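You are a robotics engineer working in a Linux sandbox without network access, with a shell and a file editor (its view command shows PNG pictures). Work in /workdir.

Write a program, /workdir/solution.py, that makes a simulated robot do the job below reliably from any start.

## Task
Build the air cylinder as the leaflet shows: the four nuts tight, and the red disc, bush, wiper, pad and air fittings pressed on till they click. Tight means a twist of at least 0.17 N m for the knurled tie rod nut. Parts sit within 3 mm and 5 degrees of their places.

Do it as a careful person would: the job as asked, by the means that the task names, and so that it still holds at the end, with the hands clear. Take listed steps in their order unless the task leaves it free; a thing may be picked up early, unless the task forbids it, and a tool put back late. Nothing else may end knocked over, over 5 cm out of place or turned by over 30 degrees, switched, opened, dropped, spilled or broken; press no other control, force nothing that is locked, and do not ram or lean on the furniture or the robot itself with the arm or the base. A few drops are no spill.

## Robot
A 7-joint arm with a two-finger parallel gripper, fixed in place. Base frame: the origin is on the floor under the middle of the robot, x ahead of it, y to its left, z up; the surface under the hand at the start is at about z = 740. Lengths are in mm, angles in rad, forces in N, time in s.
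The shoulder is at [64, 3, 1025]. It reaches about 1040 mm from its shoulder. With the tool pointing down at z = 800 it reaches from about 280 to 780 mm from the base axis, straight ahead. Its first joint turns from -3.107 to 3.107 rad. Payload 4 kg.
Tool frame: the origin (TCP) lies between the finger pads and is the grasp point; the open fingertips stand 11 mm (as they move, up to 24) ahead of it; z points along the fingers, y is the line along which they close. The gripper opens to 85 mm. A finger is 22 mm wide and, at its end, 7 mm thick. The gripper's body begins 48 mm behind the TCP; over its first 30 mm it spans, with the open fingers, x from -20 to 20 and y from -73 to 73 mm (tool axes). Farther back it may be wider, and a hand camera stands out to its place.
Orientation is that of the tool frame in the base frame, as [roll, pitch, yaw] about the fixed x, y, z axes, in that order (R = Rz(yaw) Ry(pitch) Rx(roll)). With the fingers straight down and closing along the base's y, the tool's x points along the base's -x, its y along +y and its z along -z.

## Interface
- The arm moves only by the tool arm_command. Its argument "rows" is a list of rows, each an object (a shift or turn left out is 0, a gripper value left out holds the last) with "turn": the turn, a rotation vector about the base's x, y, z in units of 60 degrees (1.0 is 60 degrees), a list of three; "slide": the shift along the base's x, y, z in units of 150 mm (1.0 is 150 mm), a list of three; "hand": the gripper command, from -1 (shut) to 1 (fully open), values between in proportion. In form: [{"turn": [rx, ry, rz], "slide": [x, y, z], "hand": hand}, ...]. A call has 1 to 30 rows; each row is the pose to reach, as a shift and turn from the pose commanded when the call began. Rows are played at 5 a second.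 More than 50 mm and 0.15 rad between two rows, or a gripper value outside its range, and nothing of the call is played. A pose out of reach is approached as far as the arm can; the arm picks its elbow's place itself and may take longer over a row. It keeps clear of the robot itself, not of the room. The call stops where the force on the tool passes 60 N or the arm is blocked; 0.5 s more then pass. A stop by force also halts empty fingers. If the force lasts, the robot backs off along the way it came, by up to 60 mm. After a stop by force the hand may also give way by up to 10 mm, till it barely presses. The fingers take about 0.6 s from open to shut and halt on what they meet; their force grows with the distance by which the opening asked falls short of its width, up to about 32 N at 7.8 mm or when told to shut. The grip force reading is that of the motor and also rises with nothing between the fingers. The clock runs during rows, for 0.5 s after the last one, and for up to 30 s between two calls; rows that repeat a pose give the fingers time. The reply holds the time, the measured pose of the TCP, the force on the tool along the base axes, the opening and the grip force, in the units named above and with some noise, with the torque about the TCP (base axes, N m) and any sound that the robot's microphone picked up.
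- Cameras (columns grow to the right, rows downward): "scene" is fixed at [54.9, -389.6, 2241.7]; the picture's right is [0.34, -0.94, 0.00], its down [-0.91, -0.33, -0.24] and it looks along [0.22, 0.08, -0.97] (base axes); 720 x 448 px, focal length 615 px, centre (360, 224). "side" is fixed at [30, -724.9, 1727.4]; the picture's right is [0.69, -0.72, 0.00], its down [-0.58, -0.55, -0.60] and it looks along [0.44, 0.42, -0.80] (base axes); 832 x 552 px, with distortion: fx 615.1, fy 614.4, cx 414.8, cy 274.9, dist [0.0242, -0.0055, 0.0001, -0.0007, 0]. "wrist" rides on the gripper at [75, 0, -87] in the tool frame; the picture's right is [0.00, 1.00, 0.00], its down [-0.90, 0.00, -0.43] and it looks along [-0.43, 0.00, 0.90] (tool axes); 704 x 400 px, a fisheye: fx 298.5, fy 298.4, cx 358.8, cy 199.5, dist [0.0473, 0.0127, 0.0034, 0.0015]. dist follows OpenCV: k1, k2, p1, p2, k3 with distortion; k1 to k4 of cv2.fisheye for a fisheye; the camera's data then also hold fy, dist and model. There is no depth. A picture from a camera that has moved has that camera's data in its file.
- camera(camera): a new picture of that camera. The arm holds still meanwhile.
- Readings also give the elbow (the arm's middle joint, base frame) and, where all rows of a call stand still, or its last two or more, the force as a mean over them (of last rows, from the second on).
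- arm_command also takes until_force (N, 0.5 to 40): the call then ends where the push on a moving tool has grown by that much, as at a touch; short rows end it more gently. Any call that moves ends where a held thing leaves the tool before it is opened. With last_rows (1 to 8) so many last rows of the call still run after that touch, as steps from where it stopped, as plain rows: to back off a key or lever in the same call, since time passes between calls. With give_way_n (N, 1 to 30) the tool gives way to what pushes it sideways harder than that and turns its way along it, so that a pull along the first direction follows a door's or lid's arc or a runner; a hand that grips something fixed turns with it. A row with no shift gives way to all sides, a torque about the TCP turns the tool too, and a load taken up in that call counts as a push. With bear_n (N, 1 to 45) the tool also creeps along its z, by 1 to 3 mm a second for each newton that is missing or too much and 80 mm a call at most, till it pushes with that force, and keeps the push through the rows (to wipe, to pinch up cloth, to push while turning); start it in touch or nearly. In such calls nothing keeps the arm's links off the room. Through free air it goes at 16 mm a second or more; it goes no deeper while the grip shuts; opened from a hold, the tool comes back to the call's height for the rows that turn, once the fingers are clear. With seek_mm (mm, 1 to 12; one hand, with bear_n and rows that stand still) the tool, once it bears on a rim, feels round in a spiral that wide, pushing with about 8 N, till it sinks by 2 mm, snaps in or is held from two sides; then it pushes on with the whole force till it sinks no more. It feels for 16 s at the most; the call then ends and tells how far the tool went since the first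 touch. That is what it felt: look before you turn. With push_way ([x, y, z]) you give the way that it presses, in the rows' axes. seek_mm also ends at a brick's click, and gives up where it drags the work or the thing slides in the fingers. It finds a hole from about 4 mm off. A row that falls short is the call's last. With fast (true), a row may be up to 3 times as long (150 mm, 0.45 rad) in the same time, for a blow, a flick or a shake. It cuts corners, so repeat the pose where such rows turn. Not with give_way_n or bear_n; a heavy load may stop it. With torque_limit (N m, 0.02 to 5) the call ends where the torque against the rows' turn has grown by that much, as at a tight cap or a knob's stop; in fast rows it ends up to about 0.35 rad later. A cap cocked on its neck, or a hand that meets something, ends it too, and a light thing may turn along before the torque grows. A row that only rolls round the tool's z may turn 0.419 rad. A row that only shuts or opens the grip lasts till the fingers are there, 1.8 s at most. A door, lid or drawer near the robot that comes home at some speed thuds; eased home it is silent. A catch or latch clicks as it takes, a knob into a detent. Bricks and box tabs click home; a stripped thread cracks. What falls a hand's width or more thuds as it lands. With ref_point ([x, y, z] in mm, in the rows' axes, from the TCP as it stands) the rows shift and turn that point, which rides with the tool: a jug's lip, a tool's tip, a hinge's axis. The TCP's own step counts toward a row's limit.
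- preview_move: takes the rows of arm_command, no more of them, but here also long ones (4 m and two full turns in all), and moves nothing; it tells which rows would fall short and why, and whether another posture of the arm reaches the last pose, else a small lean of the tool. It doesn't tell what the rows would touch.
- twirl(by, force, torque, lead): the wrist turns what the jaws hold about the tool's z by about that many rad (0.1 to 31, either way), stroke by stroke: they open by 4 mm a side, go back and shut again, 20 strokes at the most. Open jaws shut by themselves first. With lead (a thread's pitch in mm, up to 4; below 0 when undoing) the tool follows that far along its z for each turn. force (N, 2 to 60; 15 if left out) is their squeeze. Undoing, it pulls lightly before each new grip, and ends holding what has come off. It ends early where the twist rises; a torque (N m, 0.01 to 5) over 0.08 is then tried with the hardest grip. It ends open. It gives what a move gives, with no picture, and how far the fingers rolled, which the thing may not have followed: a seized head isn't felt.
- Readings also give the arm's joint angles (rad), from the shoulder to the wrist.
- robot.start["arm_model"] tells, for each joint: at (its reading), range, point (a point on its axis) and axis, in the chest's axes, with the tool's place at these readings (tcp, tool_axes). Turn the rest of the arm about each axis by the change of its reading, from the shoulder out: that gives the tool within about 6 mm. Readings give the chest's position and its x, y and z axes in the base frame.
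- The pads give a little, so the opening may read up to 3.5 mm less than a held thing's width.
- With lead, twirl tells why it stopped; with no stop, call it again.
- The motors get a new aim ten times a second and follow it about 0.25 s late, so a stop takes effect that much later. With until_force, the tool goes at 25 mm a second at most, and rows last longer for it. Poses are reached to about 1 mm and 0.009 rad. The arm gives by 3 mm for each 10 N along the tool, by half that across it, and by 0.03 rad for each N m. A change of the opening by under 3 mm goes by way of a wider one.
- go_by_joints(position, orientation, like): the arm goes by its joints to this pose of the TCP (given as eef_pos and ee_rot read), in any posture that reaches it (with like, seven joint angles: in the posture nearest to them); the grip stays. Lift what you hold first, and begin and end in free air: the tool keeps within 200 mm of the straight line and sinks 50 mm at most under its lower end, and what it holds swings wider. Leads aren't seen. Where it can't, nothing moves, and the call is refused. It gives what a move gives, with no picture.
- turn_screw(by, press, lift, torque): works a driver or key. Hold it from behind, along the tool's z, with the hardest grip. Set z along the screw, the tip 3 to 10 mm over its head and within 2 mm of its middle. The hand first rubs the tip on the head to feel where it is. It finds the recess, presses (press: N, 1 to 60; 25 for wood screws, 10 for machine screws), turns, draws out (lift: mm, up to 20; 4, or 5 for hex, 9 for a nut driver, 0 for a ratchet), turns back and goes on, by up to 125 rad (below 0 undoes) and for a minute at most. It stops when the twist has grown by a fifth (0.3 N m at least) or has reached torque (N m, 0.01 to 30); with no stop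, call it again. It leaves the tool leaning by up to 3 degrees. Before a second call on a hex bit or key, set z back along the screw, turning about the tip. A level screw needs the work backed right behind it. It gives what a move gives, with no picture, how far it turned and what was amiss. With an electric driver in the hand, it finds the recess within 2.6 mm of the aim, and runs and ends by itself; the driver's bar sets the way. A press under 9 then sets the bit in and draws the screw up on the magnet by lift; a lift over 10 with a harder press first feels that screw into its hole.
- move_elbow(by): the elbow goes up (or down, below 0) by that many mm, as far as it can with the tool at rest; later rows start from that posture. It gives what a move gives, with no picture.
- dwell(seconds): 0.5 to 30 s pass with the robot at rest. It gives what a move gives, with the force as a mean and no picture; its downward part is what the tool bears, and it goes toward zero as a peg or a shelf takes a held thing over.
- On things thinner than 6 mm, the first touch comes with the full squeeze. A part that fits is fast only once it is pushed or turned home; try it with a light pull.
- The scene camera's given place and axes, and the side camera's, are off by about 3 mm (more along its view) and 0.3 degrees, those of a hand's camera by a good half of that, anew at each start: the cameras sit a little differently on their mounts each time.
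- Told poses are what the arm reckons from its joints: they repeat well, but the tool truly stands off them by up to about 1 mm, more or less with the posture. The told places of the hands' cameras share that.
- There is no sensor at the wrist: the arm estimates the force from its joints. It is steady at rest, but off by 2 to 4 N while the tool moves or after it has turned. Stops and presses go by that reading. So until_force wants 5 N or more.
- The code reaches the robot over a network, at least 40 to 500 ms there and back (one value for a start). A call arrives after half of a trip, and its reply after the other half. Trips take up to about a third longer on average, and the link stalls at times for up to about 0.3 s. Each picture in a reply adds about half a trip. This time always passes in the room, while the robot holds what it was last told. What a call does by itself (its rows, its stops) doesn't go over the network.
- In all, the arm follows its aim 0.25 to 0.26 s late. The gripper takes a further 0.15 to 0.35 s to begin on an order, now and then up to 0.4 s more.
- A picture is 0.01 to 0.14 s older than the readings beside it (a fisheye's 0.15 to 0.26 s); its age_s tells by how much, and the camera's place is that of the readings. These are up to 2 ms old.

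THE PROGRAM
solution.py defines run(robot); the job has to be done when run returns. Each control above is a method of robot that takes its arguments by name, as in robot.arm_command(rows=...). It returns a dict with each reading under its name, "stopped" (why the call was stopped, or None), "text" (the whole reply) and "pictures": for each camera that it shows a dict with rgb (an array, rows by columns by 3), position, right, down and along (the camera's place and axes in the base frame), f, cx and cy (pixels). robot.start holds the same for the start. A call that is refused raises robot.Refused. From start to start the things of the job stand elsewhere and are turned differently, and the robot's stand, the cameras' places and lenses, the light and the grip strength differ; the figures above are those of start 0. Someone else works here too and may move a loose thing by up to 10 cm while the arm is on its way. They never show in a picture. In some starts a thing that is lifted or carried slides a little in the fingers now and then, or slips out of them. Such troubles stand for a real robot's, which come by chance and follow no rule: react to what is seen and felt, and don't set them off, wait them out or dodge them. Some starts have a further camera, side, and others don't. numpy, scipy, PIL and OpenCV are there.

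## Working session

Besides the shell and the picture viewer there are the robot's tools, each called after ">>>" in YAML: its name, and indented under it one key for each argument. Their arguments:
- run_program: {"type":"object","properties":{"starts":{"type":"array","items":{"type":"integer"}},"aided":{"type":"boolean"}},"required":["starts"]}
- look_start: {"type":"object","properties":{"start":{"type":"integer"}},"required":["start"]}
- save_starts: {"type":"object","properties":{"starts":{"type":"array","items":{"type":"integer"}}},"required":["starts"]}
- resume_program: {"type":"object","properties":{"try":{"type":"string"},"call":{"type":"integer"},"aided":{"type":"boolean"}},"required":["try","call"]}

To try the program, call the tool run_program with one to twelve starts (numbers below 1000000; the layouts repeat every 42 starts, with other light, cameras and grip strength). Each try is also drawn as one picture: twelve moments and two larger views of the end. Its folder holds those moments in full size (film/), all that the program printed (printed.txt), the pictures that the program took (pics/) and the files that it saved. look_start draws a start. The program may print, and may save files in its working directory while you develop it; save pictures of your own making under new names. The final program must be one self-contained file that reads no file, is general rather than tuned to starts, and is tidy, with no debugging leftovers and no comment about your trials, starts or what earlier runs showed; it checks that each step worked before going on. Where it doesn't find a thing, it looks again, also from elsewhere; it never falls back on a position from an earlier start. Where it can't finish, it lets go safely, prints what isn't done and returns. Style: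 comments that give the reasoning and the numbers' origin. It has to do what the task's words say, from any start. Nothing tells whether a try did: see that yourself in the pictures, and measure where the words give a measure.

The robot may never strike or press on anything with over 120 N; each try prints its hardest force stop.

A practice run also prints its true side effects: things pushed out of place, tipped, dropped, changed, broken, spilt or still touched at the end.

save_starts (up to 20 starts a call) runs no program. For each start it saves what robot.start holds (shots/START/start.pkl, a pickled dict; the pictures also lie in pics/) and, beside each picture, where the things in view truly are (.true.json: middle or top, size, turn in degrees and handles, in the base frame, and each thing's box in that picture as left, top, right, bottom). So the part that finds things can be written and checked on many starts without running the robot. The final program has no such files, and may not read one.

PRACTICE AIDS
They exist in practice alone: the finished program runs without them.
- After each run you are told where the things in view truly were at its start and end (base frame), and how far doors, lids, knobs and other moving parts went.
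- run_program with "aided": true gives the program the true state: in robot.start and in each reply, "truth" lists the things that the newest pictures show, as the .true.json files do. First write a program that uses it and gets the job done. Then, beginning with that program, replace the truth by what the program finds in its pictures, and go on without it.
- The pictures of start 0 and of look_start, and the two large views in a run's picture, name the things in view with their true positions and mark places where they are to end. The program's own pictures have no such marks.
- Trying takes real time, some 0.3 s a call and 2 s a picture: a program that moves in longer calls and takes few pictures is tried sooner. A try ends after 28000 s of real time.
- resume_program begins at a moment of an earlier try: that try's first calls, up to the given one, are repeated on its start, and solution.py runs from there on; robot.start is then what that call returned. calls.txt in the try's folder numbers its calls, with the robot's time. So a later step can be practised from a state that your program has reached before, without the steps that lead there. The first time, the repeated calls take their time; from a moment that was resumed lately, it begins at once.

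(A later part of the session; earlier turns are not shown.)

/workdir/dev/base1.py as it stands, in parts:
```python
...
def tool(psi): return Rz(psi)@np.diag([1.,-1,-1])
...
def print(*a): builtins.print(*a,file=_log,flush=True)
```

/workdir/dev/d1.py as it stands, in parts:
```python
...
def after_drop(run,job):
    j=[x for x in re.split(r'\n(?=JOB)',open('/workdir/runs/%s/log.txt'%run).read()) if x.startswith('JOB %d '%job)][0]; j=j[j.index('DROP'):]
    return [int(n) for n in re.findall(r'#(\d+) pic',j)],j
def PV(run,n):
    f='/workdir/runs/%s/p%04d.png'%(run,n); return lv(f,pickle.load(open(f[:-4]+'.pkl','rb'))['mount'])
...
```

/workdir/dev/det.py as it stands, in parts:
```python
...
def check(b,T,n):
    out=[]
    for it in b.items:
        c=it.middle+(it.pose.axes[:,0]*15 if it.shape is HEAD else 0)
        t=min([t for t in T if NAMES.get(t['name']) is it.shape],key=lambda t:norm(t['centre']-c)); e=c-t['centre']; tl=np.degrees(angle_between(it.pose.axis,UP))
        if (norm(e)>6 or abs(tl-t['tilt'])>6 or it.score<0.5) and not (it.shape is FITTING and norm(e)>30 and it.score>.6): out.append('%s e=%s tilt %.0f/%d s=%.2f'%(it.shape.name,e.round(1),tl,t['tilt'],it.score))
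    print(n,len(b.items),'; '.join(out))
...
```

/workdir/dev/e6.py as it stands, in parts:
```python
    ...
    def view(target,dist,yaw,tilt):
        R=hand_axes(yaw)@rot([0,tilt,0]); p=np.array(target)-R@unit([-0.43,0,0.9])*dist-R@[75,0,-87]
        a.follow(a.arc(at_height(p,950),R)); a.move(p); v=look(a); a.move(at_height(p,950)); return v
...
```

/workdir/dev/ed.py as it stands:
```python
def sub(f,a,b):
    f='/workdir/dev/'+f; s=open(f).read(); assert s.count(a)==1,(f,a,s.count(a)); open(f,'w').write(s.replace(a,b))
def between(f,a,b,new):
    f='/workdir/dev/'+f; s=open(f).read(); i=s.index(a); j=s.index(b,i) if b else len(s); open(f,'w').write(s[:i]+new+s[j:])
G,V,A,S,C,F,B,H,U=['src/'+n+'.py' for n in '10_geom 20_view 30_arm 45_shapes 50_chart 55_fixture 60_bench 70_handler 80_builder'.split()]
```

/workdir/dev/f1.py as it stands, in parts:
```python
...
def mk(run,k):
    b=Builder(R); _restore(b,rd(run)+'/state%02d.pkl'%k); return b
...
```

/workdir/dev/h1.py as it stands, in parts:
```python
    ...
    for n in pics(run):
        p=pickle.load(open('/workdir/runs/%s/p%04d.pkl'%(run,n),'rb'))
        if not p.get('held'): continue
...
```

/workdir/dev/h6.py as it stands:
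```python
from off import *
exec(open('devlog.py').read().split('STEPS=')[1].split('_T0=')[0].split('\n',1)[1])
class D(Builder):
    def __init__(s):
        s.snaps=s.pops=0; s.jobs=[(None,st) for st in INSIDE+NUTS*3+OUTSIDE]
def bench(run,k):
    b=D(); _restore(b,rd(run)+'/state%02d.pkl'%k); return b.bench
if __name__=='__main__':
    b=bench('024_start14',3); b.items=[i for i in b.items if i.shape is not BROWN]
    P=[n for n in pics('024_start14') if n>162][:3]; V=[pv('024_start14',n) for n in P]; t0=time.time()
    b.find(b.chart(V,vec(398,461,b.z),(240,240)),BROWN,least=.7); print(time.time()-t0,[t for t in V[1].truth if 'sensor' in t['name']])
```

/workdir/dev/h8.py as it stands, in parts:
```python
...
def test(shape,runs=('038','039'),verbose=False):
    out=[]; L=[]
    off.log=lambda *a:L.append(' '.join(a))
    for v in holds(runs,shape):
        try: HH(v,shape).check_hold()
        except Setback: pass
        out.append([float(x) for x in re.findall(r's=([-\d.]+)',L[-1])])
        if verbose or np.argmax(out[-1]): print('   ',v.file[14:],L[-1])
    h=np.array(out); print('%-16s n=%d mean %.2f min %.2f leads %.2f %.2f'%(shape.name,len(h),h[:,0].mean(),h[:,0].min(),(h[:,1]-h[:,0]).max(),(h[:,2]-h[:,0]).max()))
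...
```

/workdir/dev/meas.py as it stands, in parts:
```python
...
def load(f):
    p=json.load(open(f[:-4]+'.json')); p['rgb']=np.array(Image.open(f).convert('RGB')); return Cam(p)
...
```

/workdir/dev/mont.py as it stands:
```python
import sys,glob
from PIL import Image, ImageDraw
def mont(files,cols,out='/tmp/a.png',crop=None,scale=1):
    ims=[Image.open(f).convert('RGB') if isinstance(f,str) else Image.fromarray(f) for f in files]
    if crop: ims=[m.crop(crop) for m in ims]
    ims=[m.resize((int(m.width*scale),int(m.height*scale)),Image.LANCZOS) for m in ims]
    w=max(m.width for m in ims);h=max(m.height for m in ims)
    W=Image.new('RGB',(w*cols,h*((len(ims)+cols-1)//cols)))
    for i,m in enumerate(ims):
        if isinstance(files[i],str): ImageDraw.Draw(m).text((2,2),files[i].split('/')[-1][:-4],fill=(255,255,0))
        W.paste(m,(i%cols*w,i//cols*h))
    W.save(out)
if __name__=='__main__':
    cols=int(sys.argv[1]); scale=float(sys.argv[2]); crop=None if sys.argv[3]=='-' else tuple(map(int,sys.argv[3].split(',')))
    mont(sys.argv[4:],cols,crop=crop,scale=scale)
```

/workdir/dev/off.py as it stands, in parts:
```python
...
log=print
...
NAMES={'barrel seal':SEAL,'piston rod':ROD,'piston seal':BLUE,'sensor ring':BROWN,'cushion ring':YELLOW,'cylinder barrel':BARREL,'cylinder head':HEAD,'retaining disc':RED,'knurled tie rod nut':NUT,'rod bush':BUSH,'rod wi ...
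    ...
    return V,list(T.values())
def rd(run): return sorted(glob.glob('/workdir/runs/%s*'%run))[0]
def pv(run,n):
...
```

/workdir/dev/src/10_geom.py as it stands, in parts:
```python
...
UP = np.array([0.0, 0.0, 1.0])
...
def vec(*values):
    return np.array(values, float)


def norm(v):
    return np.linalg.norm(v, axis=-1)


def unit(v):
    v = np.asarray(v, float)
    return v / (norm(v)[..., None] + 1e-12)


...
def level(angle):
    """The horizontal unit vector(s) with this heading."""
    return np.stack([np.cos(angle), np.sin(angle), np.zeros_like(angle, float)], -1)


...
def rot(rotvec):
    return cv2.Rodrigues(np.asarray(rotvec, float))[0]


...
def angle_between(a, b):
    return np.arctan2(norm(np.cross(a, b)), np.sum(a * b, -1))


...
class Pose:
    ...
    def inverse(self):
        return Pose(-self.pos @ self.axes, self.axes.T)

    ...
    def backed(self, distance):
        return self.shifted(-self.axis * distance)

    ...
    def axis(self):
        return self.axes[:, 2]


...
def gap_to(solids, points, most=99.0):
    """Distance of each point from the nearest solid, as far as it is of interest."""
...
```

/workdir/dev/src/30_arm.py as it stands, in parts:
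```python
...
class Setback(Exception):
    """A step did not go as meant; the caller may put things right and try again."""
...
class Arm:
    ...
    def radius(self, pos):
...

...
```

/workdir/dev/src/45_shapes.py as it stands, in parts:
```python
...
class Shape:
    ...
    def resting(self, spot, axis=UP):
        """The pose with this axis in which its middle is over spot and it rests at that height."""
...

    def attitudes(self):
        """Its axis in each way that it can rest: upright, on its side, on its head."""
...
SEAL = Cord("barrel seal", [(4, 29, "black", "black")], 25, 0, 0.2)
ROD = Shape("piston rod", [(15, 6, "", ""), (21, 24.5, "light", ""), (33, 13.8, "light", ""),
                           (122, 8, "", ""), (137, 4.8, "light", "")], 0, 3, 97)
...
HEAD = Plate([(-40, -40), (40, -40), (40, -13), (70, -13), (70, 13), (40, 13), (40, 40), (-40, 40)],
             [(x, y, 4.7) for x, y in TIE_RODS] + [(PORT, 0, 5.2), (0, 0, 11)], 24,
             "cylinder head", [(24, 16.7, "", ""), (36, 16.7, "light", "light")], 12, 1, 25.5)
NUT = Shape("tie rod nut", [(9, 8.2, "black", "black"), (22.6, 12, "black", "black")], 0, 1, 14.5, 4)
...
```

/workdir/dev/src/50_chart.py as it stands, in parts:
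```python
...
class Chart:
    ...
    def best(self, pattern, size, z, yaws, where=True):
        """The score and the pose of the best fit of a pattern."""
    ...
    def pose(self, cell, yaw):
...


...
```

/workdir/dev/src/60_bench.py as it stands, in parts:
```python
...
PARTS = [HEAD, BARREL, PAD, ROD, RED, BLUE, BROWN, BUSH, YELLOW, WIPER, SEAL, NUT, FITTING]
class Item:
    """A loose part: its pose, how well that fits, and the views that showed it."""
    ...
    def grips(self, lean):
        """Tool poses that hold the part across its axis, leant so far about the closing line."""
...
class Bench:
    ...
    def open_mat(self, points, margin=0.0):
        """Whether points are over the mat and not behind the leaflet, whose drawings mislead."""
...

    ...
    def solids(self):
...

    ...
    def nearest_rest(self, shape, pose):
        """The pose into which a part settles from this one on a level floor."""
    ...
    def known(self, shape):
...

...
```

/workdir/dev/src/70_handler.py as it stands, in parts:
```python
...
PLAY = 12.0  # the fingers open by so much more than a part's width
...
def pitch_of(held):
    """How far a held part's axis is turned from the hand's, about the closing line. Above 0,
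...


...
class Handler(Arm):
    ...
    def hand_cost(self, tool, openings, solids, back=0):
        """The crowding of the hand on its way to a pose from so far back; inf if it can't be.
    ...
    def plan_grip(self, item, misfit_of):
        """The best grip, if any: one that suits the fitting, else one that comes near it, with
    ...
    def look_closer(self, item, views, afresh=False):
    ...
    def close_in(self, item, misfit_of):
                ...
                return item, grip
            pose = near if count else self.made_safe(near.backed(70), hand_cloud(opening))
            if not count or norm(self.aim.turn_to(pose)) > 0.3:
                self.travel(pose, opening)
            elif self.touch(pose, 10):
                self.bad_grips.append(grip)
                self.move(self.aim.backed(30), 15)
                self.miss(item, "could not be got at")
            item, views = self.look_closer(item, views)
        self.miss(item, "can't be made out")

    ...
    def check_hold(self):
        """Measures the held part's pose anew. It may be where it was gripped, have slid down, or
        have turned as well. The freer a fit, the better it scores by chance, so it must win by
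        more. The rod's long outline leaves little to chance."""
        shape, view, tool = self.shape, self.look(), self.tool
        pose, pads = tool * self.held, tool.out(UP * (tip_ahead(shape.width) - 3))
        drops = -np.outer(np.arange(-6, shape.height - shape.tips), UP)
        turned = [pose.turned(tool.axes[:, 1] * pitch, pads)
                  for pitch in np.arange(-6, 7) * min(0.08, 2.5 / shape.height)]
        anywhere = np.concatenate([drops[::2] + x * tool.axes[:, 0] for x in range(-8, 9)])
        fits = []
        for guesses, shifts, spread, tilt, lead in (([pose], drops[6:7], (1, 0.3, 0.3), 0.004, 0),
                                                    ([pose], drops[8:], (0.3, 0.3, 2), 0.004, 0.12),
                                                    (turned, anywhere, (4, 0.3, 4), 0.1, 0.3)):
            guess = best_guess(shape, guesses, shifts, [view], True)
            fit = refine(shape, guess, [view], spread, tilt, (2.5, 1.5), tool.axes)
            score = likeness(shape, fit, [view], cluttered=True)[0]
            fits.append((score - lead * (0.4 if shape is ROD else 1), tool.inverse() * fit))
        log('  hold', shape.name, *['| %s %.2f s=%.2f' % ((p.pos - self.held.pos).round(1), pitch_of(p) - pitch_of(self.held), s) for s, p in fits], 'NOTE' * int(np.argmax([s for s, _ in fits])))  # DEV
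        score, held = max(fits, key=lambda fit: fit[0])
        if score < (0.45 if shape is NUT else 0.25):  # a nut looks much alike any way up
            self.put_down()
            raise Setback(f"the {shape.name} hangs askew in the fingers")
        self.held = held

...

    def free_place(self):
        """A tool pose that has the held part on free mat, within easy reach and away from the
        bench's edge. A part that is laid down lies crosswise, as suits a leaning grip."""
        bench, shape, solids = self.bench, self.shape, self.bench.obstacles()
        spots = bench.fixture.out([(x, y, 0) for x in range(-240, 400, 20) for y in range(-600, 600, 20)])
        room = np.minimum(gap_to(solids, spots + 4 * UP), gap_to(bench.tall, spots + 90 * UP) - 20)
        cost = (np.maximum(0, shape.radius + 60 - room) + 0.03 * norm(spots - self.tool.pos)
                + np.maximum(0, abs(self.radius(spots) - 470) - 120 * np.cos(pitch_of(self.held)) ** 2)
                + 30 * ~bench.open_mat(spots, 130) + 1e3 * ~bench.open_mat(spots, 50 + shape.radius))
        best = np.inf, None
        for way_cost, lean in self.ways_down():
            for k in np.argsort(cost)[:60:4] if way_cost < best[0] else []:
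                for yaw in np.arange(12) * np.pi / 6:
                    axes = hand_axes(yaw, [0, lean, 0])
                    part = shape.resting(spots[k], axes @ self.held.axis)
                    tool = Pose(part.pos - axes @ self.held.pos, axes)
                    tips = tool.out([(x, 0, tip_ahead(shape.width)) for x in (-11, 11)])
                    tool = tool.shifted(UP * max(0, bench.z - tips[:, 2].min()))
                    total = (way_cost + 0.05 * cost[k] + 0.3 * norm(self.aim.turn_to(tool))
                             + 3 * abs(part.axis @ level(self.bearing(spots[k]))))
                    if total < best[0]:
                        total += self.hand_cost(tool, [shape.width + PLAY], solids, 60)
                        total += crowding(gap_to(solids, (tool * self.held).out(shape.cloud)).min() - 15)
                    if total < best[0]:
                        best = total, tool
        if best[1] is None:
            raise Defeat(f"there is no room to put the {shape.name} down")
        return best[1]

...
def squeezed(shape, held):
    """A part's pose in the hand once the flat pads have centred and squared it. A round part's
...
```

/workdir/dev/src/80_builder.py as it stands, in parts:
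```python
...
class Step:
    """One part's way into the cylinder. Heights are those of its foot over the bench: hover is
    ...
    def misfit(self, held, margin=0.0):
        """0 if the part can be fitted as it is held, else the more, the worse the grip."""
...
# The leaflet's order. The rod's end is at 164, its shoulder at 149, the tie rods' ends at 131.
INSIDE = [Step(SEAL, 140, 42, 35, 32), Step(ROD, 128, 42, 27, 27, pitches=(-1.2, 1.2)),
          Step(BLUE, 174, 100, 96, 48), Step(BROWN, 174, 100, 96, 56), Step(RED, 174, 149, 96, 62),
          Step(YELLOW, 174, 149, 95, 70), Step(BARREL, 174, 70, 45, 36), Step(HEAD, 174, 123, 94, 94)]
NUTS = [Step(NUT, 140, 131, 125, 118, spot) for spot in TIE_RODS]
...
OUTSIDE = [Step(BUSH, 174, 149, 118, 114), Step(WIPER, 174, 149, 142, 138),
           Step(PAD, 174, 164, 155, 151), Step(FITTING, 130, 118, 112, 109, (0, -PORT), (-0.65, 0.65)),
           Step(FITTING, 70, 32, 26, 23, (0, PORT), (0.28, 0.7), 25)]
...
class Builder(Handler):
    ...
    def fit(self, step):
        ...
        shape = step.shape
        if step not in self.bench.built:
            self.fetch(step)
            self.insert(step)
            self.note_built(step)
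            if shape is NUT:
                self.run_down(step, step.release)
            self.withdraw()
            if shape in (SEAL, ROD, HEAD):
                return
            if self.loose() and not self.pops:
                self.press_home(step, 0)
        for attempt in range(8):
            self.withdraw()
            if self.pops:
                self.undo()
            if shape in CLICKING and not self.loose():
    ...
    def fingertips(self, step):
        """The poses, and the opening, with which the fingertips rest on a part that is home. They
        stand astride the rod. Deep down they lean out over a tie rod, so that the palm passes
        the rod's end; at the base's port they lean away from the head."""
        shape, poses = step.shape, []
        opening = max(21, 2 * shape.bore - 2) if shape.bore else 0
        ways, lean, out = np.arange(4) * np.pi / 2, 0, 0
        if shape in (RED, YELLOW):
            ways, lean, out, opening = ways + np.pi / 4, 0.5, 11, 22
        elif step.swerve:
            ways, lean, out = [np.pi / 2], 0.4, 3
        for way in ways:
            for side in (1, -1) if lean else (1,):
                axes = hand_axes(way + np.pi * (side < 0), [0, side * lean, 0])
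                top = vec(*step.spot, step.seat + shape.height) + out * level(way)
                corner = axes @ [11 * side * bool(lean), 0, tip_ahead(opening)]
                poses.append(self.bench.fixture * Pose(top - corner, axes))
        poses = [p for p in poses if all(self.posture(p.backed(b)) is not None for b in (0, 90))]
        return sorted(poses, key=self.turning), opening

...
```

```bash
cd /workdir/dev; python - <<'E'
from ed import *
sub(H,"""        anywhere = np.concatenate([drops[::2] + x * tool.axes[:, 0] for x in range(-8, 9)])
""","""        # A shift along the line of sight hardly shows, so it is taken to be small.
        across = np.outer(np.arange(-10, 11), unit(np.cross(pads - view.pos, tool.axes[:, 1])))
""")
sub(H,"(turned, anywhere, (4, 0.3, 4), 0.1, 0.3)","(turned, across, (2, 0.3, 2), 0.1, 0.3)")
E
cat > k1.py <<'E'
# check_hold regression against truth
from d1 import *
import off
out=[]
off.log=lambda *a:out.append(' '.join(map(str,a)))
class K(Handler):
    def __init__(s): pass
    def look(s): return s.v
    def put_down(s): pass
N={s.name:s for s in PARTS}
def cases(runs,only):
    for d in sum([sorted(glob.glob('/workdir/runs/%s*'%r)) for r in runs],[]):
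        if not os.path.exists(d+'/log.txt'): continue
        for l in open(d+'/log.txt').read().split('\n'):
            if l.endswith(' pic'): n=int(l.split()[0][1:])
            if l.startswith('  hold') and (('NOTE' in l)==only): yield d[14:],n,l
only=sys.argv[1]=='n'; cnt=0
for run,n,l in cases(sys.argv[2:],only):
    p=pickle.load(open('/workdir/runs/%s/p%04d.pkl'%(run,n),'rb')); k=K(); k.v=PV(run,n); k.tool=k.v.tool; k.shape=N[p['held'][0]]; k.held=h0=Pose(*p['held'][1:]); cnt+=1
    try: k.check_hold(); ok=''
    except Setback: ok='ASKEW'
    mid=lambda h:(k.tool*h).out([15*(k.shape is HEAD),0,k.shape.height/2])
    t=min([t for t in p['truth'] if NAMES.get(t['name']) is k.shape] or [dict(centre=[0,0,0],tilt=0)],key=lambda t:norm(t['centre']-mid(h0)))
    e=lambda h:((mid(h)-t['centre'])@k.tool.axes).round(1) if norm(mid(h0)-t['centre'])<40 else ((mid(h)-mid(h0))@k.tool.axes).round(1).tolist()
    if only or 'NOTE' in out[-1] or ok: print(run[:3],run[9:],k.shape.name.split()[-1],'err0',e(h0),'err',e(k.held),'tilt %.0f/%d'%(np.degrees(angle_between((k.tool*k.held).axis,UP)),t['tilt']),re.findall(r's=([-\d.]+)',out[-1]),ok)
print(cnt)
E
(python k1.py n 038 039 040 041 042 043 > /tmp/k1.txt 2>&1 & python k1.py a 040 > /tmp/k2.txt 2>&1 &  python k1.py a 043 > /tmp/k3.txt 2>&1 & python k1.py a 039 042 > /tmp/k4.txt 2>&1 & wait); cat /tmp/k[1-4].txt
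```

```text
038 0 rod err0 [ 6.9  0.2 -4.7] err [ 0.7  0.1 -1. ] tilt 0/0 ['0.50', '0.65', '0.62'] 
038 11 rod err0 [-0.2 -0.5 -0.5] err [ 0.1 -0.3 -0.5] tilt 0/2 ['0.55', '0.28', '0.52'] 
038 14 seal err0 [0.3 0.2 2.1] err [-0.8  0.6  1.9] tilt 0/2 ['0.63', '0.01', '0.59'] 
038 4 rod err0 [ 1.  -0.8 -1.5] err [-1.1 -0.6  0.2] tilt 1/1 ['0.71', '0.75', '0.68'] 
038 5 rod err0 [-1.1  0.3 -0.5] err [-2.  -0.3  3.4] tilt 0/0 ['0.49', '0.52', '0.51'] 
039 12 fitting err0 [0.0, 0.0, 0.0] err [-0.0, 0.0, 0.0] tilt 0/0 ['0.72', '0.64', '0.68'] 
039 13 ring err0 [-0.6 -0.6 -0.3] err [-0.5 -0.2 -0.5] tilt 0/0 ['0.71', '0.60', '0.41'] 
039 17 ring err0 [-0.2 -0.1  0.3] err [-0.2  0.2  0.2] tilt 0/0 ['0.75', '0.63', '0.44'] 
039 17 ring err0 [-0.8  0.2  0. ] err [-0.5  0.1 -0. ] tilt 0/0 ['0.71', '0.59', '0.40'] 
039 17 ring err0 [-0.9 -0.2  0.8] err [0.  0.1 0.8] tilt 0/0 ['0.69', '0.55', '0.38'] 
039 17 fitting err0 [-0.4 -0.2  0.8] err [-0.4 -0.2  0.8] tilt 0/1 ['0.72', '0.62', '0.67'] 
039 18 rod err0 [-1.5  0.2  0.2] err [-1.4  0.5  2.9] tilt 0/0 ['0.52', '0.53', '0.39'] 
039 4 rod err0 [ 2.6 -0.   0.2] err [ 0.6  0.  -0. ] tilt 0/1 ['0.64', '0.70', '0.66'] 
039 9 rod err0 [-2.1 -0.2 -1.3] err [-2.2 -0.4  1.8] tilt 0/1 ['0.63', '0.65', '0.57'] 
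040 11 rod err0 [-2.3 -0.1 -0.9] err [-1.8 -0.1 -1.2] tilt 2/1 ['0.60', '0.44', '0.64'] 
040 20 rod err0 [  0.7  -0.2 -29.7] err [ 0.5 -0.   1.4] tilt 0/0 ['0.28', '0.64', '0.35'] 
040 20 fitting err0 [-0.7 -0.2 -4.1] err [-0.7 -0.1 -0.3] tilt 0/1 ['0.29', '0.50', '0.17'] 
041 27 head err0 [-1.8 -0.1  3.3] err [-1.2 -0.1  0.8] tilt 0/2 ['0.78', '0.78', '0.59'] 
042 1 head err0 [-3.5  0.5  2.8] err [-0.4  1.2  0.5] tilt 8/8 ['0.56', '0.43', '0.62'] 
042 27 pad err0 [-0.   0.5  1.4] err [-0.9  0.7  0.7] tilt 7/6 ['0.44', '0.28', '0.55'] 
042 28 seal err0 [ 0.1 -0.4  1. ] err [ 0.2 -0.3 -0.4] tilt 0/3 ['0.73', '0.77', '0.68'] 
042 29 fitting err0 [2.2 0.2 7.3] err [2.2 0.2 7.3] tilt 0/33 ['0.00', '-0.12', '0.16'] ASKEW
042 29 fitting err0 [-1.4 -0.2 -1.6] err [-0.3 -0.1  0. ] tilt 0/2 ['0.50', '0.80', '0.59'] 
043 0 rod err0 [ 2.4 -0.6 -2.4] err [-1.2 -0.3  0.4] tilt 0/1 ['0.60', '0.66', '0.59'] 
043 11 seal err0 [-0.3 -0.9  2.9] err [-0.7 -0.3  0.9] tilt 6/6 ['0.50', '0.11', '0.58'] 
043 11 rod err0 [ 2.2  0.3 -1.1] err [0.4 0.5 1.1] tilt 0/1 ['0.61', '0.70', '0.67'] 
043 16 seal err0 [-0.7  0.1  1.3] err [-0.2  0.7 -1.4] tilt 7/7 ['0.50', '0.27', '0.61'] 
043 23 seal err0 [0.3 0.  4.2] err [-0.1  0.1  0.2] tilt 4/4 ['0.16', '-0.01', '0.57'] 
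043 23 fitting err0 [0.0, 0.0, 0.0] err [-1.7, 0.2, 0.2] tilt 1/90 ['0.25', '0.03', '0.41'] 
043 23 fitting err0 [-0.2  0.5 -1.8] err [ 0.9  0.6 -1. ] tilt 0/1 ['0.79', '0.82', '0.60'] 
043 28 pad err0 [ 0.7  0.1 -2.7] err [0.8 0.2 0.8] tilt 0/1 ['0.25', '0.61', '0.40'] 
31
149
163
039 9 barrel err0 [0.6 1.3 0. ] err [0.6 1.1 0.6] tilt 0/0 ['0.54', '0.58', '0.45'] 
042 2 nut err0 [6.2 0.2 1.1] err [6.2 0.2 1.1] tilt 0/89 ['0.24', '0.06', '0.05'] ASKEW
042 2 nut err0 [ 3.2 -0.1  1. ] err [ 3.2 -0.1  1. ] tilt 0/90 ['0.37', '0.19', '0.08'] ASKEW
216
```

```bash
cd /workdir/dev; python - <<'E'
from ed import *
sub(U,"Step(SEAL, 140, 42, 35, 32)","Step(SEAL, 140, 42, 38, 32)")
sub(U,"if shape in (SEAL, ROD, HEAD):","if shape in (ROD, HEAD):")
sub(U,"max(21, 2 * shape.bore - 2)","max(21, 2 * shape.bore + 1)")
sub(H,"""(tool * self.held).out(shape.cloud)).min() - 15)
""","""(tool * self.held).out(shape.cloud)).min() - 15)
                    if total < best[0] and abs(part.axis[2]) < 0.8:
                        total += self.regrip_cost(bench.nearest_rest(shape, part), solids)
""")
sub(H,"""    def free_place(self):
""","""    def regrip_cost(self, lying, solids):
        \"\"\"The crowding of the leaning grip that the held part needs next if it is laid there.\"\"\"
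        item, opening = Item(self.shape, lying, []), self.shape.width + PLAY
        return min([8] + [self.hand_cost(grip, [opening], solids, 60)
                          for grip in [*item.grips(0.85), *item.grips(-0.85)]
                          if grip.axis @ lying.axis < 0])

    def free_place(self):
""")
sub(H,"""            item, views = self.look_closer(item, views)
        self.miss""","""            before, (item, views) = item, self.look_closer(item, views)
            if shape.stubby and norm(item.middle - before.middle) > 15:
                raise Setback(f"the {shape.name} has moved")
        self.miss""")
E
cat f1.py | head -30; cat fp.py | head -20
```

```text
from h6 import *
from h6 import _restore
class R:
    start=pickle.load(open('/workdir/shots/22/start.pkl','rb'))
def dense(opening):
    pts=[(x,*yz) for half,o in finger_prisms(opening) for x in np.linspace(-half,half,9) for a,b in zip(o,np.roll(o,1,0)) for yz in np.linspace(a,b,int(norm(b-a)/2.5)+1,endpoint=False)]
    h=hand_cloud(opening); return np.r_[vec(*pts),h[h[:,2]<-71]]
def mk(run,k):
    b=Builder(R); _restore(b,rd(run)+'/state%02d.pkl'%k); return b
if __name__=='__main__':
  for run in ('030_start1','030_start10','030_start23','030_start31'):
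    for k,s in ((4,INSIDE[4]),(5,INSIDE[5]),(6,INSIDE[6]),(20,OUTSIDE[0]),(21,OUTSIDE[1]),(21,OUTSIDE[3]),(21,OUTSIDE[4])):
        b=mk(run,k); P,o=b.fingertips(s); c=dense(o); S=b.bench.solids()
        print(run,s.shape.name,[round(float(min(gap_to(S,q.out(c)).min() for q in [p.backed(x) for x in range(0,46,5)]+[p.backed(45).shifted(UP*z) for z in range(0,80,5)])),1) for p in P])
# false positives of seen_on_cylinder: pictures taken while the part is NOT on
from d1 import *
from f1 import mk
import glob,sys
out={}
for run in ['040_start%d'%n for n in (8,11,15,19,20,21,24,25,26)]+['039_start%d'%n for n in (4,6,7,9)]:
    J=re.split(r'\n(?=JOB)',open('/workdir/runs/%s/log.txt'%run).read())
    for job,tests in ((2,[3,4,5]),(3,[4,5,6]),(5,[6]),(6,[7]),(8,[9,10,11,12,14]),(11,[12,13,14,15,16])):
        j=[x for x in J if x.startswith('JOB %d '%job)][0]
        m=re.findall(r'#(\d+) pic\n(?:    TRUTH.*\n)?  seen',j)
        if not m: continue
        b=mk(run,job+1)
        for t in tests:
            v=PV(run,int(m[-1])); L=[]
            import h6
            s=(INSIDE+NUTS+OUTSIDE)[t]
            for least in (0.25,0.35,0.45,0.55,0.65):
                if b.seen_on_cylinder(s,[v],least) is None: break
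            out.setdefault((job,t,s.shape.name),[]).append(least)
for k,v in out.items(): print(k,v)
```

```bash
cd /workdir/dev; cat > k2.py <<'E'
# offline regrip chains for tumbled parts
from f1 import *
import off
off.log=lambda *a:None
rng=np.random.default_rng(int(sys.argv[1]))
ST=INSIDE+NUTS*3+OUTSIDE
def chain(b,step,item):
    out=[]; sh=step.shape; t=time.time()
    for k in range(6):
        b.bench.items.append(item); g=b.plan_grip(item,step.misfit); b.bench.items.remove(item)
        if g is None: return out+['NONE']
        b.shape,b.held=sh,squeezed(sh,g.inverse()*item.pose); b.tool=b.aim=g.backed(30); out.append('%.2f'%pitch_of(b.held))
        if not step.misfit(b.held): return out+['ok %.0fs'%(time.time()-t)]
        try: p=b.free_place()
        except Defeat: return out+['NOROOM']
        new=Item(sh,b.bench.nearest_rest(sh,p*b.held),[]); out.append('(%dmm s%.2f)'%(norm(new.middle-item.middle),angle_between(new.pose.axis,(p*b.held).axis))); item=new; b.tool=b.aim=p.backed(30); b.shape=None
    return out+['LOOP']
runs=['043_start%d'%n for n in (0,4,11,16,23,27,28,29,30)]
T0=time.time()
if sys.argv[1]=='0':
    b=mk('043_start14',11); b.bench.items=[i for i in b.bench.items if i.shape is not NUT]
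    print(chain(b,ST[11],Item(NUT,NUT.resting(vec(283,410,b.bench.z),level(-0.53)),[])))
while time.time()-T0<float(sys.argv[2]):
    run=rng.choice(runs); job=rng.choice([8,11,11,11,20,22,23,24,6,1]); b=mk(run,job); sh=ST[job].shape; e=b.bench
    e.items.remove(e.known(sh)[0]); A=sh.attitudes()[1:]; ax=rot(UP*rng.uniform(0,6.3))@A[rng.integers(len(A))]
    while True:
        spot=e.fixture.out([rng.uniform(-200,220),rng.uniform(-450,450),0]); p=sh.resting(spot,ax)
        if e.open_mat(spot,30) and gap_to(e.solids(),p.out(sh.cloud)).min()>3: break
    print(run[9:],job,sh.name.split()[-1],'r%d'%b.radius(spot),'t%d'%np.degrees(np.arccos(ax[2])),'gap%d'%gap_to(e.solids(),p.out(sh.cloud)).min(),*chain(b,ST[job],Item(sh,p,[])),flush=True)
E
for i in 0 1 2 3; do OMP_NUM_THREADS=1 python k2.py $i 150 > /tmp/k$i.txt 2>&1 & done; wait; cat /tmp/k[0-3].txt
```

```text
['-0.89', '(0mm s0.00)', '-0.00', 'ok 5s']
29 23 fitting r393 t90 gap99 -0.89 (75mm s0.00) -0.00 ok 4s
0 23 fitting r531 t179 gap34 2.04 (429mm s0.00) 0.58 ok 2s
27 1 rod r484 t99 gap93 1.57 (90mm s0.00) 1.10 ok 4s
23 8 nut r615 t180 gap15 -2.36 (525mm s0.00) 0.47 (20mm s0.00) -0.00 ok 12s
4 8 nut r513 t90 gap53 -0.89 (266mm s0.00) -0.00 ok 2s
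0 23 fitting r437 t90 gap45 -1.57 (37mm s0.00) 0.58 ok 1s
27 6 barrel r834 t90 gap64 -0.99 (333mm s0.00) 0.00 ok 2s
30 22 pad r690 t70 gap14 -0.47 (136mm s0.00) -0.00 ok 2s
28 23 fitting r610 t90 gap99 1.20 (311mm s0.00) 0.58 ok 4s
29 24 fitting r547 t180 gap4 2.04 (143mm s0.00) 0.58 ok 2s
28 11 nut r462 t180 gap23 2.04 (51mm s0.00) 0.47 (20mm s0.00) 0.00 ok 2s
16 23 fitting r678 t179 gap92 2.15 (733mm s0.00) 0.58 ok 3s
28 1 rod r806 t99 gap6 NONE
0 20 bush r425 t79 gap12 -0.58 (202mm s0.00) -0.00 ok 7s
23 8 nut r619 t90 gap14 0.58 (155mm s0.00) -0.00 ok 2s
4 11 nut r892 t180 gap99 2.04 (645mm s0.00) 0.47 (220mm s0.00) -0.00 ok 3s
30 11 nut r747 t180 gap89 2.04 (362mm s0.00) 0.47 (621mm s0.00) 0.00 ok 3s
23 1 rod r821 t99 gap55 -2.04 (927mm s0.00) -1.10 ok 3s
29 24 fitting r792 t180 gap99 2.04 (730mm s0.00) 0.58 ok 2s
0 8 nut r835 t179 gap99 2.04 (867mm s0.00) 0.47 (44mm s0.00) 0.00 ok 2s
23 6 barrel r713 t90 gap16 -1.57 (746mm s0.00) 0.47 (20mm s0.00) -0.00 ok 2s
4 11 nut r658 t180 gap3 2.04 (193mm s0.00) 0.47 (180mm s0.00) -0.00 ok 5s
27 8 nut r749 t179 gap11 -2.46 (210mm s0.00) 0.47 (40mm s0.00) 0.00 ok 5s
27 11 nut r793 t90 gap99 0.99 (365mm s0.00) 0.68 (0mm s0.00) -0.00 ok 7s
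27 6 barrel r478 t90 gap99 0.58 (87mm s0.00) -0.00 ok 2s
16 24 fitting r372 t90 gap99 1.57 (589mm s0.00) 0.58 ok 0s
0 8 nut r533 t180 gap13 2.15 (96mm s0.00) 0.47 (20mm s0.00) 0.00 ok 2s
11 24 fitting r354 t90 gap80 0.58 ok 0s
16 20 bush r660 t79 gap84 0.47 (671mm s0.00) 0.00 ok 1s
30 1 rod r559 t99 gap10 1.10 ok 0s
11 24 fitting r663 t90 gap15 0.58 ok 0s
11 23 fitting r625 t180 gap34 2.04 (234mm s0.00) 0.58 ok 1s
30 1 rod r590 t99 gap10 1.10 ok 0s
11 24 fitting r456 t179 gap99 2.04 (64mm s0.00) 0.58 ok 1s
0 22 pad r677 t180 gap82 2.15 (756mm s0.26) 0.47 (28mm s0.00) 0.00 ok 4s
28 23 fitting r736 t180 gap99 2.04 (326mm s0.00) 0.58 ok 1s
23 20 bush r643 t79 gap20 -1.20 (837mm s0.20) -0.00 ok 1s
4 24 fitting r673 t180 gap15 2.04 (277mm s0.00) 0.58 ok 1s
4 24 fitting r560 t90 gap84 1.10 (369mm s0.00) 0.58 ok 6s
4 11 nut r654 t180 gap18 -2.46 (276mm s0.00) 0.47 (228mm s0.00) 0.00 ok 8s
11 23 fitting r755 t90 gap99 0.58 ok 0s
28 8 nut r706 t180 gap99 2.04 (361mm s0.00) 0.47 (20mm s0.00) 0.00 ok 2s
11 1 rod r534 t99 gap26 1.10 ok 0s
16 24 fitting r809 t90 gap99 0.58 ok 0s
16 6 barrel r663 t90 gap13 1.41 (663mm s0.00) 0.47 (20mm s0.00) 0.00 ok 4s
28 23 fitting r564 t180 gap40 2.25 (163mm s0.00) 0.58 ok 3s
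30 20 bush r713 t79 gap97 1.41 (338mm s0.00) 0.47 (622mm s0.00) 0.00 ok 2s
28 11 nut r752 t180 gap23 2.04 (319mm s0.00) 0.68 (44mm s0.00) -0.00 ok 4s
0 20 bush r412 t180 gap19 2.15 (232mm s0.00) 0.47 (0mm s0.00) 0.00 ok 4s
30 22 pad r420 t180 gap8 2.04 (126mm s0.15) 0.47 (102mm s0.00) 0.00 ok 7s
27 22 pad r399 t70 gap45 -1.10 (164mm s0.10) -0.00 ok 2s
16 8 nut r697 t90 gap48 0.68 (812mm s0.00) -0.00 ok 1s
11 1 rod r703 t99 gap19 -1.57 (301mm s0.00) -1.10 ok 2s
11 11 nut r601 t90 gap37 1.57 (539mm s0.00) 0.47 (40mm s0.00) 0.00 ok 5s
23 22 pad r290 t70 gap99 0.58 (203mm s0.00) -0.00 ok 1s
4 6 barrel r880 t90 gap97 0.47 (340mm s0.00) 0.00 ok 1s
23 8 nut r298 t179 gap68 2.15 (370mm s0.00) 0.47 (20mm s0.00) -0.00 ok 2s
23 24 fitting r276 t180 gap99 2.36 (320mm s0.12) 0.58 ok 4s
30 6 barrel r565 t90 gap18 0.99 (243mm s0.16) -0.00 ok 3s
23 11 nut r481 t179 gap21 2.04 (241mm s0.00) 0.47 (44mm s0.00) 0.00 ok 4s
0 11 nut r714 t90 gap99 1.57 (772mm s0.00) 0.47 (28mm s0.00) 0.00 ok 2s
28 22 pad r464 t180 gap99 2.04 (50mm s0.15) 0.47 (20mm s0.00) -0.00 ok 10s
28 6 barrel r722 t90 gap19 -1.41 (291mm s0.41) -0.00 ok 1s
23 6 barrel r380 t90 gap4 1.57 (199mm s0.00) 0.47 (40mm s0.00) 0.00 ok 3s
29 11 nut r755 t90 gap50 NONE
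0 11 nut r693 t90 gap94 0.79 (749mm s0.00) -0.00 ok 5s
27 11 nut r643 t180 gap11 2.15 (211mm s0.00) 0.58 (28mm s0.00) -0.00 ok 6s
11 8 nut r496 t180 gap80 2.04 (18mm s0.00) 0.47 (40mm s0.00) 0.00 ok 2s
0 11 nut r310 t90 gap33 0.79 (223mm s0.00) -0.00 ok 2s
0 11 nut r536 t180 gap3 2.57 (521mm s0.33) 0.58 (28mm s0.00) -0.00 ok 12s
4 22 pad r495 t180 gap12 2.04 (354mm s0.15) 0.89 (4mm s0.22) -0.00 ok 24s
28 11 nut r682 t90 gap24 -1.41 (217mm s0.00) 0.68 (63mm s0.00) -0.00 ok 2s
29 24 fitting r609 t180 gap18 2.04 (333mm s0.00) 0.58 ok 1s
28 22 pad r442 t70 gap12 -0.58 (109mm s0.00) -0.00 ok 1s
30 22 pad r573 t180 gap30 2.04 (415mm s0.15) 0.47 (102mm s0.00) 0.00 ok 5s
11 1 rod r754 t99 gap4 1.94 (792mm s0.00) 1.10 ok 1s
4 8 nut r539 t180 gap10 2.46 (140mm s0.22) 0.47 (444mm s0.00) 0.00 ok 6s
28 22 pad r674 t70 gap91 1.20 (575mm s0.37) 0.00 ok 3s
23 22 pad r428 t180 gap46 2.04 (56mm s0.15) 0.47 (4mm s0.00) 0.00 ok 4s
16 8 nut r583 t90 gap12 1.41 (606mm s0.00) 0.47 (40mm s0.00) 0.00 ok 3s
30 1 rod r559 t99 gap6 1.57 (78mm s0.00) 1.10 ok 2s
28 6 barrel r628 t90 gap58 0.47 (118mm s0.00) 0.00 ok 1s
30 1 rod r605 t99 gap26 -1.10 ok 0s
4 8 nut r667 t180 gap24 2.25 (251mm s0.00) 0.47 (503mm s0.00) 0.00 ok 8s
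28 24 fitting r364 t90 gap90 1.20 (555mm s0.00) 0.58 ok 2s
4 24 fitting r688 t90 gap19 0.58 ok 0s
11 1 rod r843 t99 gap24 2.15 (931mm s0.00) 1.10 ok 2s
0 11 nut r614 t90 gap37 -0.89 (676mm s0.00) -0.00 ok 1s
0 23 fitting r241 t90 gap99 -0.89 (262mm s0.00) -0.00 ok 3s
23 23 fitting r375 t90 gap52 0.79 (463mm s0.00) -0.00 ok 4s
0 11 nut r402 t90 gap29 1.41 (563mm s0.00) 0.47 (28mm s0.00) 0.00 ok 4s
0 20 bush r228 t79 gap54 -0.79 (200mm s0.00) -0.00 ok 1s
11 24 fitting r418 t90 gap99 0.79 (86mm s0.00) 0.37 ok 2s
0 23 fitting r692 t90 gap10 0.79 (827mm s0.00) -0.00 ok 4s
4 23 fitting r466 t180 gap99 2.04 (170mm s0.00) 0.58 ok 3s
30 24 fitting r645 t90 gap96 -1.41 (695mm s0.00) 0.68 ok 2s
28 24 fitting r653 t90 gap46 2.04 (555mm s0.00) 0.58 ok 2s
30 24 fitting r366 t180 gap12 2.04 (316mm s0.00) 0.58 ok 3s
29 11 nut r357 t90 gap13 NONE
29 6 barrel r428 t90 gap11 0.58 (625mm s0.00) -0.00 ok 5s
28 11 nut r313 t179 gap60 2.15 (359mm s0.00) 0.47 (20mm s0.00) 0.00 ok 3s
28 23 fitting r690 t90 gap36 0.58 ok 0s
27 1 rod r549 t99 gap17 1.57 (615mm s0.00) 1.10 ok 7s
11 1 rod r606 t99 gap27 1.57 (634mm s0.00) 1.10 ok 3s
4 24 fitting r588 t180 gap87 2.04 (576mm s0.00) 0.58 ok 2s
23 24 fitting r634 t90 gap39 1.31 (607mm s0.00) 0.58 ok 2s
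30 23 fitting r586 t180 gap42 2.04 (505mm s0.00) 0.68 (6mm s0.00) -0.00 ok 6s
16 11 nut r708 t90 gap59 0.68 (823mm s0.00) -0.00 ok 2s
4 8 nut r412 t90 gap82 0.47 (386mm s0.00) 0.00 ok 2s
23 20 bush r491 t179 gap7 2.04 (371mm s0.00) 0.47 (20mm s0.00) -0.00 ok 3s
23 11 nut r351 t180 gap32 2.04 (270mm s0.00) 0.47 (20mm s0.00) -0.00 ok 4s
30 22 pad r672 t180 gap6 2.04 (326mm s0.15) 0.47 (102mm s0.00) 0.00 ok 8s
11 8 nut r337 t90 gap50 -0.89 (174mm s0.00) -0.00 ok 1s
23 11 nut r336 t180 gap92 2.04 (542mm s0.00) 0.47 (20mm s0.00) -0.00 ok 3s
30 1 rod r444 t99 gap27 -0.99 ok 0s
16 1 rod r390 t99 gap55 -1.10 ok 0s
4 6 barrel r760 t90 gap29 -1.41 (289mm s0.41) -0.00 ok 2s
27 24 fitting r682 t180 gap33 2.04 (339mm s0.00) 0.68 ok 5s
16 23 fitting r696 t180 gap99 2.15 (744mm s0.00) 0.58 ok 3s
0 20 bush r692 t179 gap86 2.04 (917mm s0.00) 0.47 (44mm s0.00) 0.00 ok 3s
0 1 rod r332 t99 gap32 -1.73 (135mm s0.00) -1.10 ok 1s
4 1 rod r444 t99 gap19 1.57 (26mm s0.00) 0.89 ok 3s
16 22 pad r624 t180 gap34 2.04 (193mm s0.15) 0.47 (44mm s0.00) 0.00 ok 7s
28 24 fitting r693 t90 gap3 1.57 (231mm s0.00) 0.58 ok 1s
0 11 nut r441 t180 gap17 2.04 (91mm s0.00) 0.47 (44mm s0.00) 0.00 ok 3s
28 11 nut r761 t180 gap99 2.04 (324mm s0.00) 0.47 (20mm s0.00) 0.00 ok 1s
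28 24 fitting r436 t180 gap33 2.04 (74mm s0.00) 0.58 ok 2s
30 11 nut r596 t90 gap59 1.31 (309mm s0.00) 0.58 (622mm s0.00) -0.00 ok 2s
4 20 bush r580 t180 gap4 -2.36 (164mm s0.00) 0.47 (203mm s0.00) 0.00 ok 7s
11 1 rod r385 t99 gap5 1.73 (192mm s0.00) 1.10 ok 1s
4 23 fitting r654 t180 gap74 2.04 (600mm s0.00) 0.58 ok 1s
0 6 barrel r652 t90 gap99 1.41 (243mm s0.00) 0.47 (20mm s0.00) 0.00 ok 2s
29 1 rod r514 t99 gap10 1.57 (674mm s0.00) 1.10 ok 1s
23 8 nut r360 t90 gap20 -0.99 (416mm s0.00) 0.00 ok 1s
23 1 rod r449 t99 gap4 -0.99 ok 0s
16 1 rod r463 t99 gap16 1.10 ok 0s
4 11 nut r634 t90 gap64 0.58 (550mm s0.00) -0.00 ok 1s
16 11 nut r301 t90 gap99 0.47 (447mm s0.00) 0.00 ok 1s
29 20 bush r505 t79 gap46 0.47 (47mm s0.00) -0.00 ok 1s
0 11 nut r603 t180 gap36 2.04 (604mm s0.00) 0.47 (44mm s0.00) 0.00 ok 1s
0 11 nut r330 t90 gap8 -0.89 (259mm s0.00) -0.00 ok 1s
23 11 nut r544 t180 gap5 2.57 (805mm s0.33) 0.47 (44mm s0.00) 0.00 ok 4s
11 20 bush r572 t180 gap29 2.04 (403mm s0.00) 0.47 (20mm s0.00) 0.00 ok 2s
27 1 rod r622 t99 gap8 1.94 (470mm s0.00) 1.10 ok 6s
30 20 bush r384 t180 gap71 2.04 (180mm s0.00) 0.47 (80mm s0.00) -0.00 ok 3s
23 11 nut r611 t180 gap32 2.04 (840mm s0.00) 0.47 (20mm s0.00) -0.00 ok 3s
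4 20 bush r693 t79 gap83 1.20 (418mm s0.37) 0.00 ok 5s
28 22 pad r633 t180 gap60 2.04 (559mm s0.15) 0.47 (20mm s0.00) -0.00 ok 9s
4 8 nut r807 t179 gap99 2.04 (404mm s0.00) 0.58 (440mm s0.00) -0.00 ok 4s
0 6 barrel r274 t90 gap13 -0.79 (368mm s0.00) -0.00 ok 2s
23 20 bush r403 t79 gap8 0.47 (340mm s0.00) 0.00 ok 2s
27 11 nut r669 t180 gap24 2.04 (224mm s0.00) 0.58 (0mm s0.00) -0.00 ok 6s
29 24 fitting r758 t90 gap25 0.58 ok 0s
23 6 barrel r613 t90 gap4 -0.79 (261mm s0.00) -0.00 ok 2s
29 8 nut r703 t90 gap51 1.57 (743mm s0.00) 0.47 (0mm s0.00) 0.00 ok 3s
29 11 nut r397 t90 gap46 -1.57 (478mm s0.00) 0.47 (72mm s0.00) 0.00 ok 3s
29 22 pad r719 t179 gap24 2.04 (247mm s0.15) 0.47 (100mm s0.00) 0.00 ok 11s
27 24 fitting r687 t90 gap86 0.58 ok 0s
30 8 nut r743 t180 gap12 -2.57 (238mm s0.00) 0.68 (674mm s0.00) -0.00 ok 4s
11 11 nut r309 t180 gap99 2.15 (301mm s0.00) 0.47 (40mm s0.00) 0.00 ok 2s
23 1 rod r586 t99 gap8 1.31 (648mm s0.00) 1.10 ok 4s
23 24 fitting r599 t180 gap24 2.04 (372mm s0.00) 0.58 ok 2s
4 8 nut r822 t180 gap99 2.04 (402mm s0.00) 0.58 (440mm s0.00) -0.00 ok 6s
27 6 barrel r688 t90 gap68 -0.79 (238mm s0.00) -0.00 ok 5s
27 6 barrel r492 t90 gap37 -0.99 (302mm s0.00) -0.00 ok 2s
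4 24 fitting r549 t179 gap58 2.04 (196mm s0.00) 0.58 ok 3s
30 22 pad r690 t70 gap7 NONE
16 24 fitting r512 t180 gap78 2.04 (718mm s0.00) 0.58 ok 2s
16 24 fitting r450 t90 gap54 -0.99 (624mm s0.00) 0.37 ok 2s
16 20 bush r682 t180 gap99 2.15 (744mm s0.00) 0.47 (0mm s0.00) 0.00 ok 5s
30 24 fitting r294 t180 gap99 2.04 (206mm s0.00) 0.68 ok 2s
27 11 nut r648 t90 gap3 1.73 (224mm s0.00) 0.68 (0mm s0.00) -0.00 ok 6s
28 11 nut r541 t180 gap16 -2.67 (179mm s0.10) 0.47 (56mm s0.00) 0.00 ok 9s
30 20 bush r635 t180 gap59 2.04 (162mm s0.00) 0.47 (642mm s0.00) 0.00 ok 4s
28 23 fitting r563 t180 gap39 2.04 (394mm s0.00) 0.58 ok 2s
30 11 nut r613 t90 gap11 -1.31 (183mm s0.00) 0.58 (622mm s0.00) -0.00 ok 2s
16 11 nut r578 t180 gap30 2.04 (277mm s0.00) 0.47 (40mm s0.00) 0.00 ok 2s
30 6 barrel r360 t90 gap3 0.58 (395mm s0.00) -0.00 ok 1s
23 11 nut r330 t90 gap78 -0.89 (493mm s0.00) -0.00 ok 1s
27 1 rod r590 t99 gap10 -1.57 (154mm s0.00) -1.10 ok 2s
16 20 bush r364 t79 gap23 1.57 (427mm s0.00) 0.47 (40mm s0.00) 0.00 ok 3s
27 1 rod r861 t99 gap57 2.25 (403mm s0.00) 0.89 ok 3s
0 11 nut r253 t90 gap64 -1.73 (430mm s0.00) 0.47 (28mm s0.00) 0.00 ok 1s
29 8 nut r553 t90 gap99 0.68 (756mm s0.00) -0.00 ok 1s
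4 20 bush r655 t179 gap3 2.98 (287mm s0.49) 2.04 (28mm s0.00) 0.47 (200mm s0.00) -0.00 ok 29s
11 11 nut r596 t90 gap39 1.10 (478mm s0.00) 0.68 (20mm s0.00) -0.00 ok 4s
0 24 fitting r488 t180 gap24 2.04 (45mm s0.00) 0.58 ok 1s
4 20 bush r709 t79 gap38 -1.41 (243mm s0.00) 0.47 (180mm s0.00) -0.00 ok 4s
4 22 pad r655 t179 gap3 -2.98 (238mm s0.76) -0.79 (4mm s0.00) -0.00 ok 13s
29 11 nut r463 t180 gap5 2.46 (214mm s0.22) 0.47 (0mm s0.00) 0.00 ok 9s
```

```bash
cd /workdir/dev; st(){ cat /tmp/k[0-3].txt | python -c "
import sys,re,numpy as np
L=sys.stdin.read().strip().split('\n'); d=[int(x) for l in L for x in re.findall(r'\((\d+)mm',l)]
print(len(L),'cases; regrips/case %.2f'%(len(d)/len(L)),'mean dist %d'%np.mean(d),'>500: %.2f'%np.mean(np.array(d)>500),{k:sum(k in l for l in L) for k in ('NONE','LOOP','NOROOM','Error')})"; }; st
python - <<'E'
from ed import *
sub(H,"shape.radius + 60 - room) + 0.03 * norm","shape.radius + 50 - room) + 0.08 * norm")
sub(H,"np.argsort(cost)[:60:4]","np.argsort(cost)[:120:6]")
E
for i in 0 1 2 3; do OMP_NUM_THREADS=1 python k2.py $i 150 > /tmp/k$i.txt 2>&1 & done; wait; st; head -1 /tmp/k0.txt
```

```text
191 cases; regrips/case 1.29 mean dist 297 >500: 0.23 {'NONE': 4, 'LOOP': 0, 'NOROOM': 0, 'Error': 0}
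216 cases; regrips/case 1.30 mean dist 201 >500: 0.07 {'NONE': 4, 'LOOP': 0, 'NOROOM': 0, 'Error': 0}
['-0.89', '(0mm s0.00)', '-0.00', 'ok 3s']
```

```bash
cd /workdir/dev; cat > fin <<'E'
#!/usr/bin/env python
# builds the final single file (default ../solution.py)
import glob,sys,py_compile
s=''.join(open(f).read() for f in sorted(glob.glob('/workdir/dev/src/*.py')))
s='\n'.join(l for l in s.split('\n') if not l.endswith('# DEV')).rstrip()+'\n'
f=sys.argv[1] if sys.argv[1:] else '/workdir/solution.py'
open(f,'w').write(s); py_compile.compile(f,doraise=True)
for i,l in enumerate(s.split('\n'),1):
    if len(l)>100 or ' log(' in l or l!=l.rstrip(): print(i,l)
print(s.count('\n'),'lines',len(s),'bytes')
E
chmod +x fin; ./fin /tmp/final.py; python -m pyflakes /tmp/final.py 2>&1 | head; python - <<'E'
import re,ast
s=open('/tmp/final.py').read()
for n in ast.walk(ast.parse(s)):
    if isinstance(n,(ast.FunctionDef,ast.ClassDef)) and len(re.findall(r'\b%s\b'%n.name,s))<2: print('unused',n.name)
for a in set(re.findall(r'self\.(\w+)',s)):
    if len(re.findall(r'\b%s\b'%a,s))<2: print('attr',a)
print([l for l in s.split('\n') if 'bear_n' in l or 'scene' in l])
E
```

```text
374         elbows = self.shoulder + along * way + [rot(way * a) @ up for a in np.linspace(-1.3, 1.3, 9)]
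681 NUT = Shape("tie rod nut", [(9, 8.2, "black", "black"), (22.6, 12, "black", "black")], 0, 1, 14.5, 4)
1117                 (shape.resting(at_height(spot, self.floor(middle - away * max(0, gap + 2))[2])), gap),
1157         return refine(shape, rest, views, (5, 5, 0.05), (0.1 if abs(rest.axis[2]) < 0.5 else 5e-4, 5e-4))
1228             return sum(i.shape is item.shape and norm(i.middle - item.middle) < reach for i in items)
1345                 pose = pose.shifted(10 * level(self.bearing(wrist)) * np.sign(450 - self.radius(wrist)))
1422         return min(bench.known(shape), key=lambda item: (item.lying, norm(item.middle - self.tool.pos)))
1455                 cost += 3 * sum(norm(bad.pos - tool.pos) < 8 and abs(bad.axes[:, 1] @ tool.axes[:, 1])
1639         spots = bench.fixture.out([(x, y, 0) for x in range(-240, 400, 20) for y in range(-600, 600, 20)])
1642                 + np.maximum(0, abs(self.radius(spots) - 470) - 120 * np.cos(pitch_of(self.held)) ** 2)
1643                 + 30 * ~bench.open_mat(spots, 130) + 1e3 * ~bench.open_mat(spots, 50 + shape.radius))
1657                         total += crowding(gap_to(solids, (tool * self.held).out(shape.cloud)).min() - 15)
1671         self.bench.items.append(Item(shape, self.bench.nearest_rest(shape, self.tool * self.held), []))
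1720           Step(YELLOW, 174, 149, 95, 70), Step(BARREL, 174, 70, 45, 36), Step(HEAD, 174, 123, 94, 94)]
1725            Step(PAD, 174, 164, 155, 151), Step(FITTING, 130, 118, 112, 109, (0, -PORT), (-0.65, 0.65)),
2005         return max(0, sum(step.shape in CLICKING for step in self.bench.built) - self.snaps + self.pops)
2050         guess = best_guess(shape, [seat], np.outer(np.arange(step.hover - step.seat), UP), views, True)
2053                       for a in np.arange(12) * np.pi / 6 for tilt, out in ((0.3, 1.5), (0.35, 4), (0, 5))]
2149 lines 108945 bytes
python3.13: No module named pyflakes
unused __mul__
['            if self.stopped or "out of reach" in reply["text"] or "bear_n" in options:']
```

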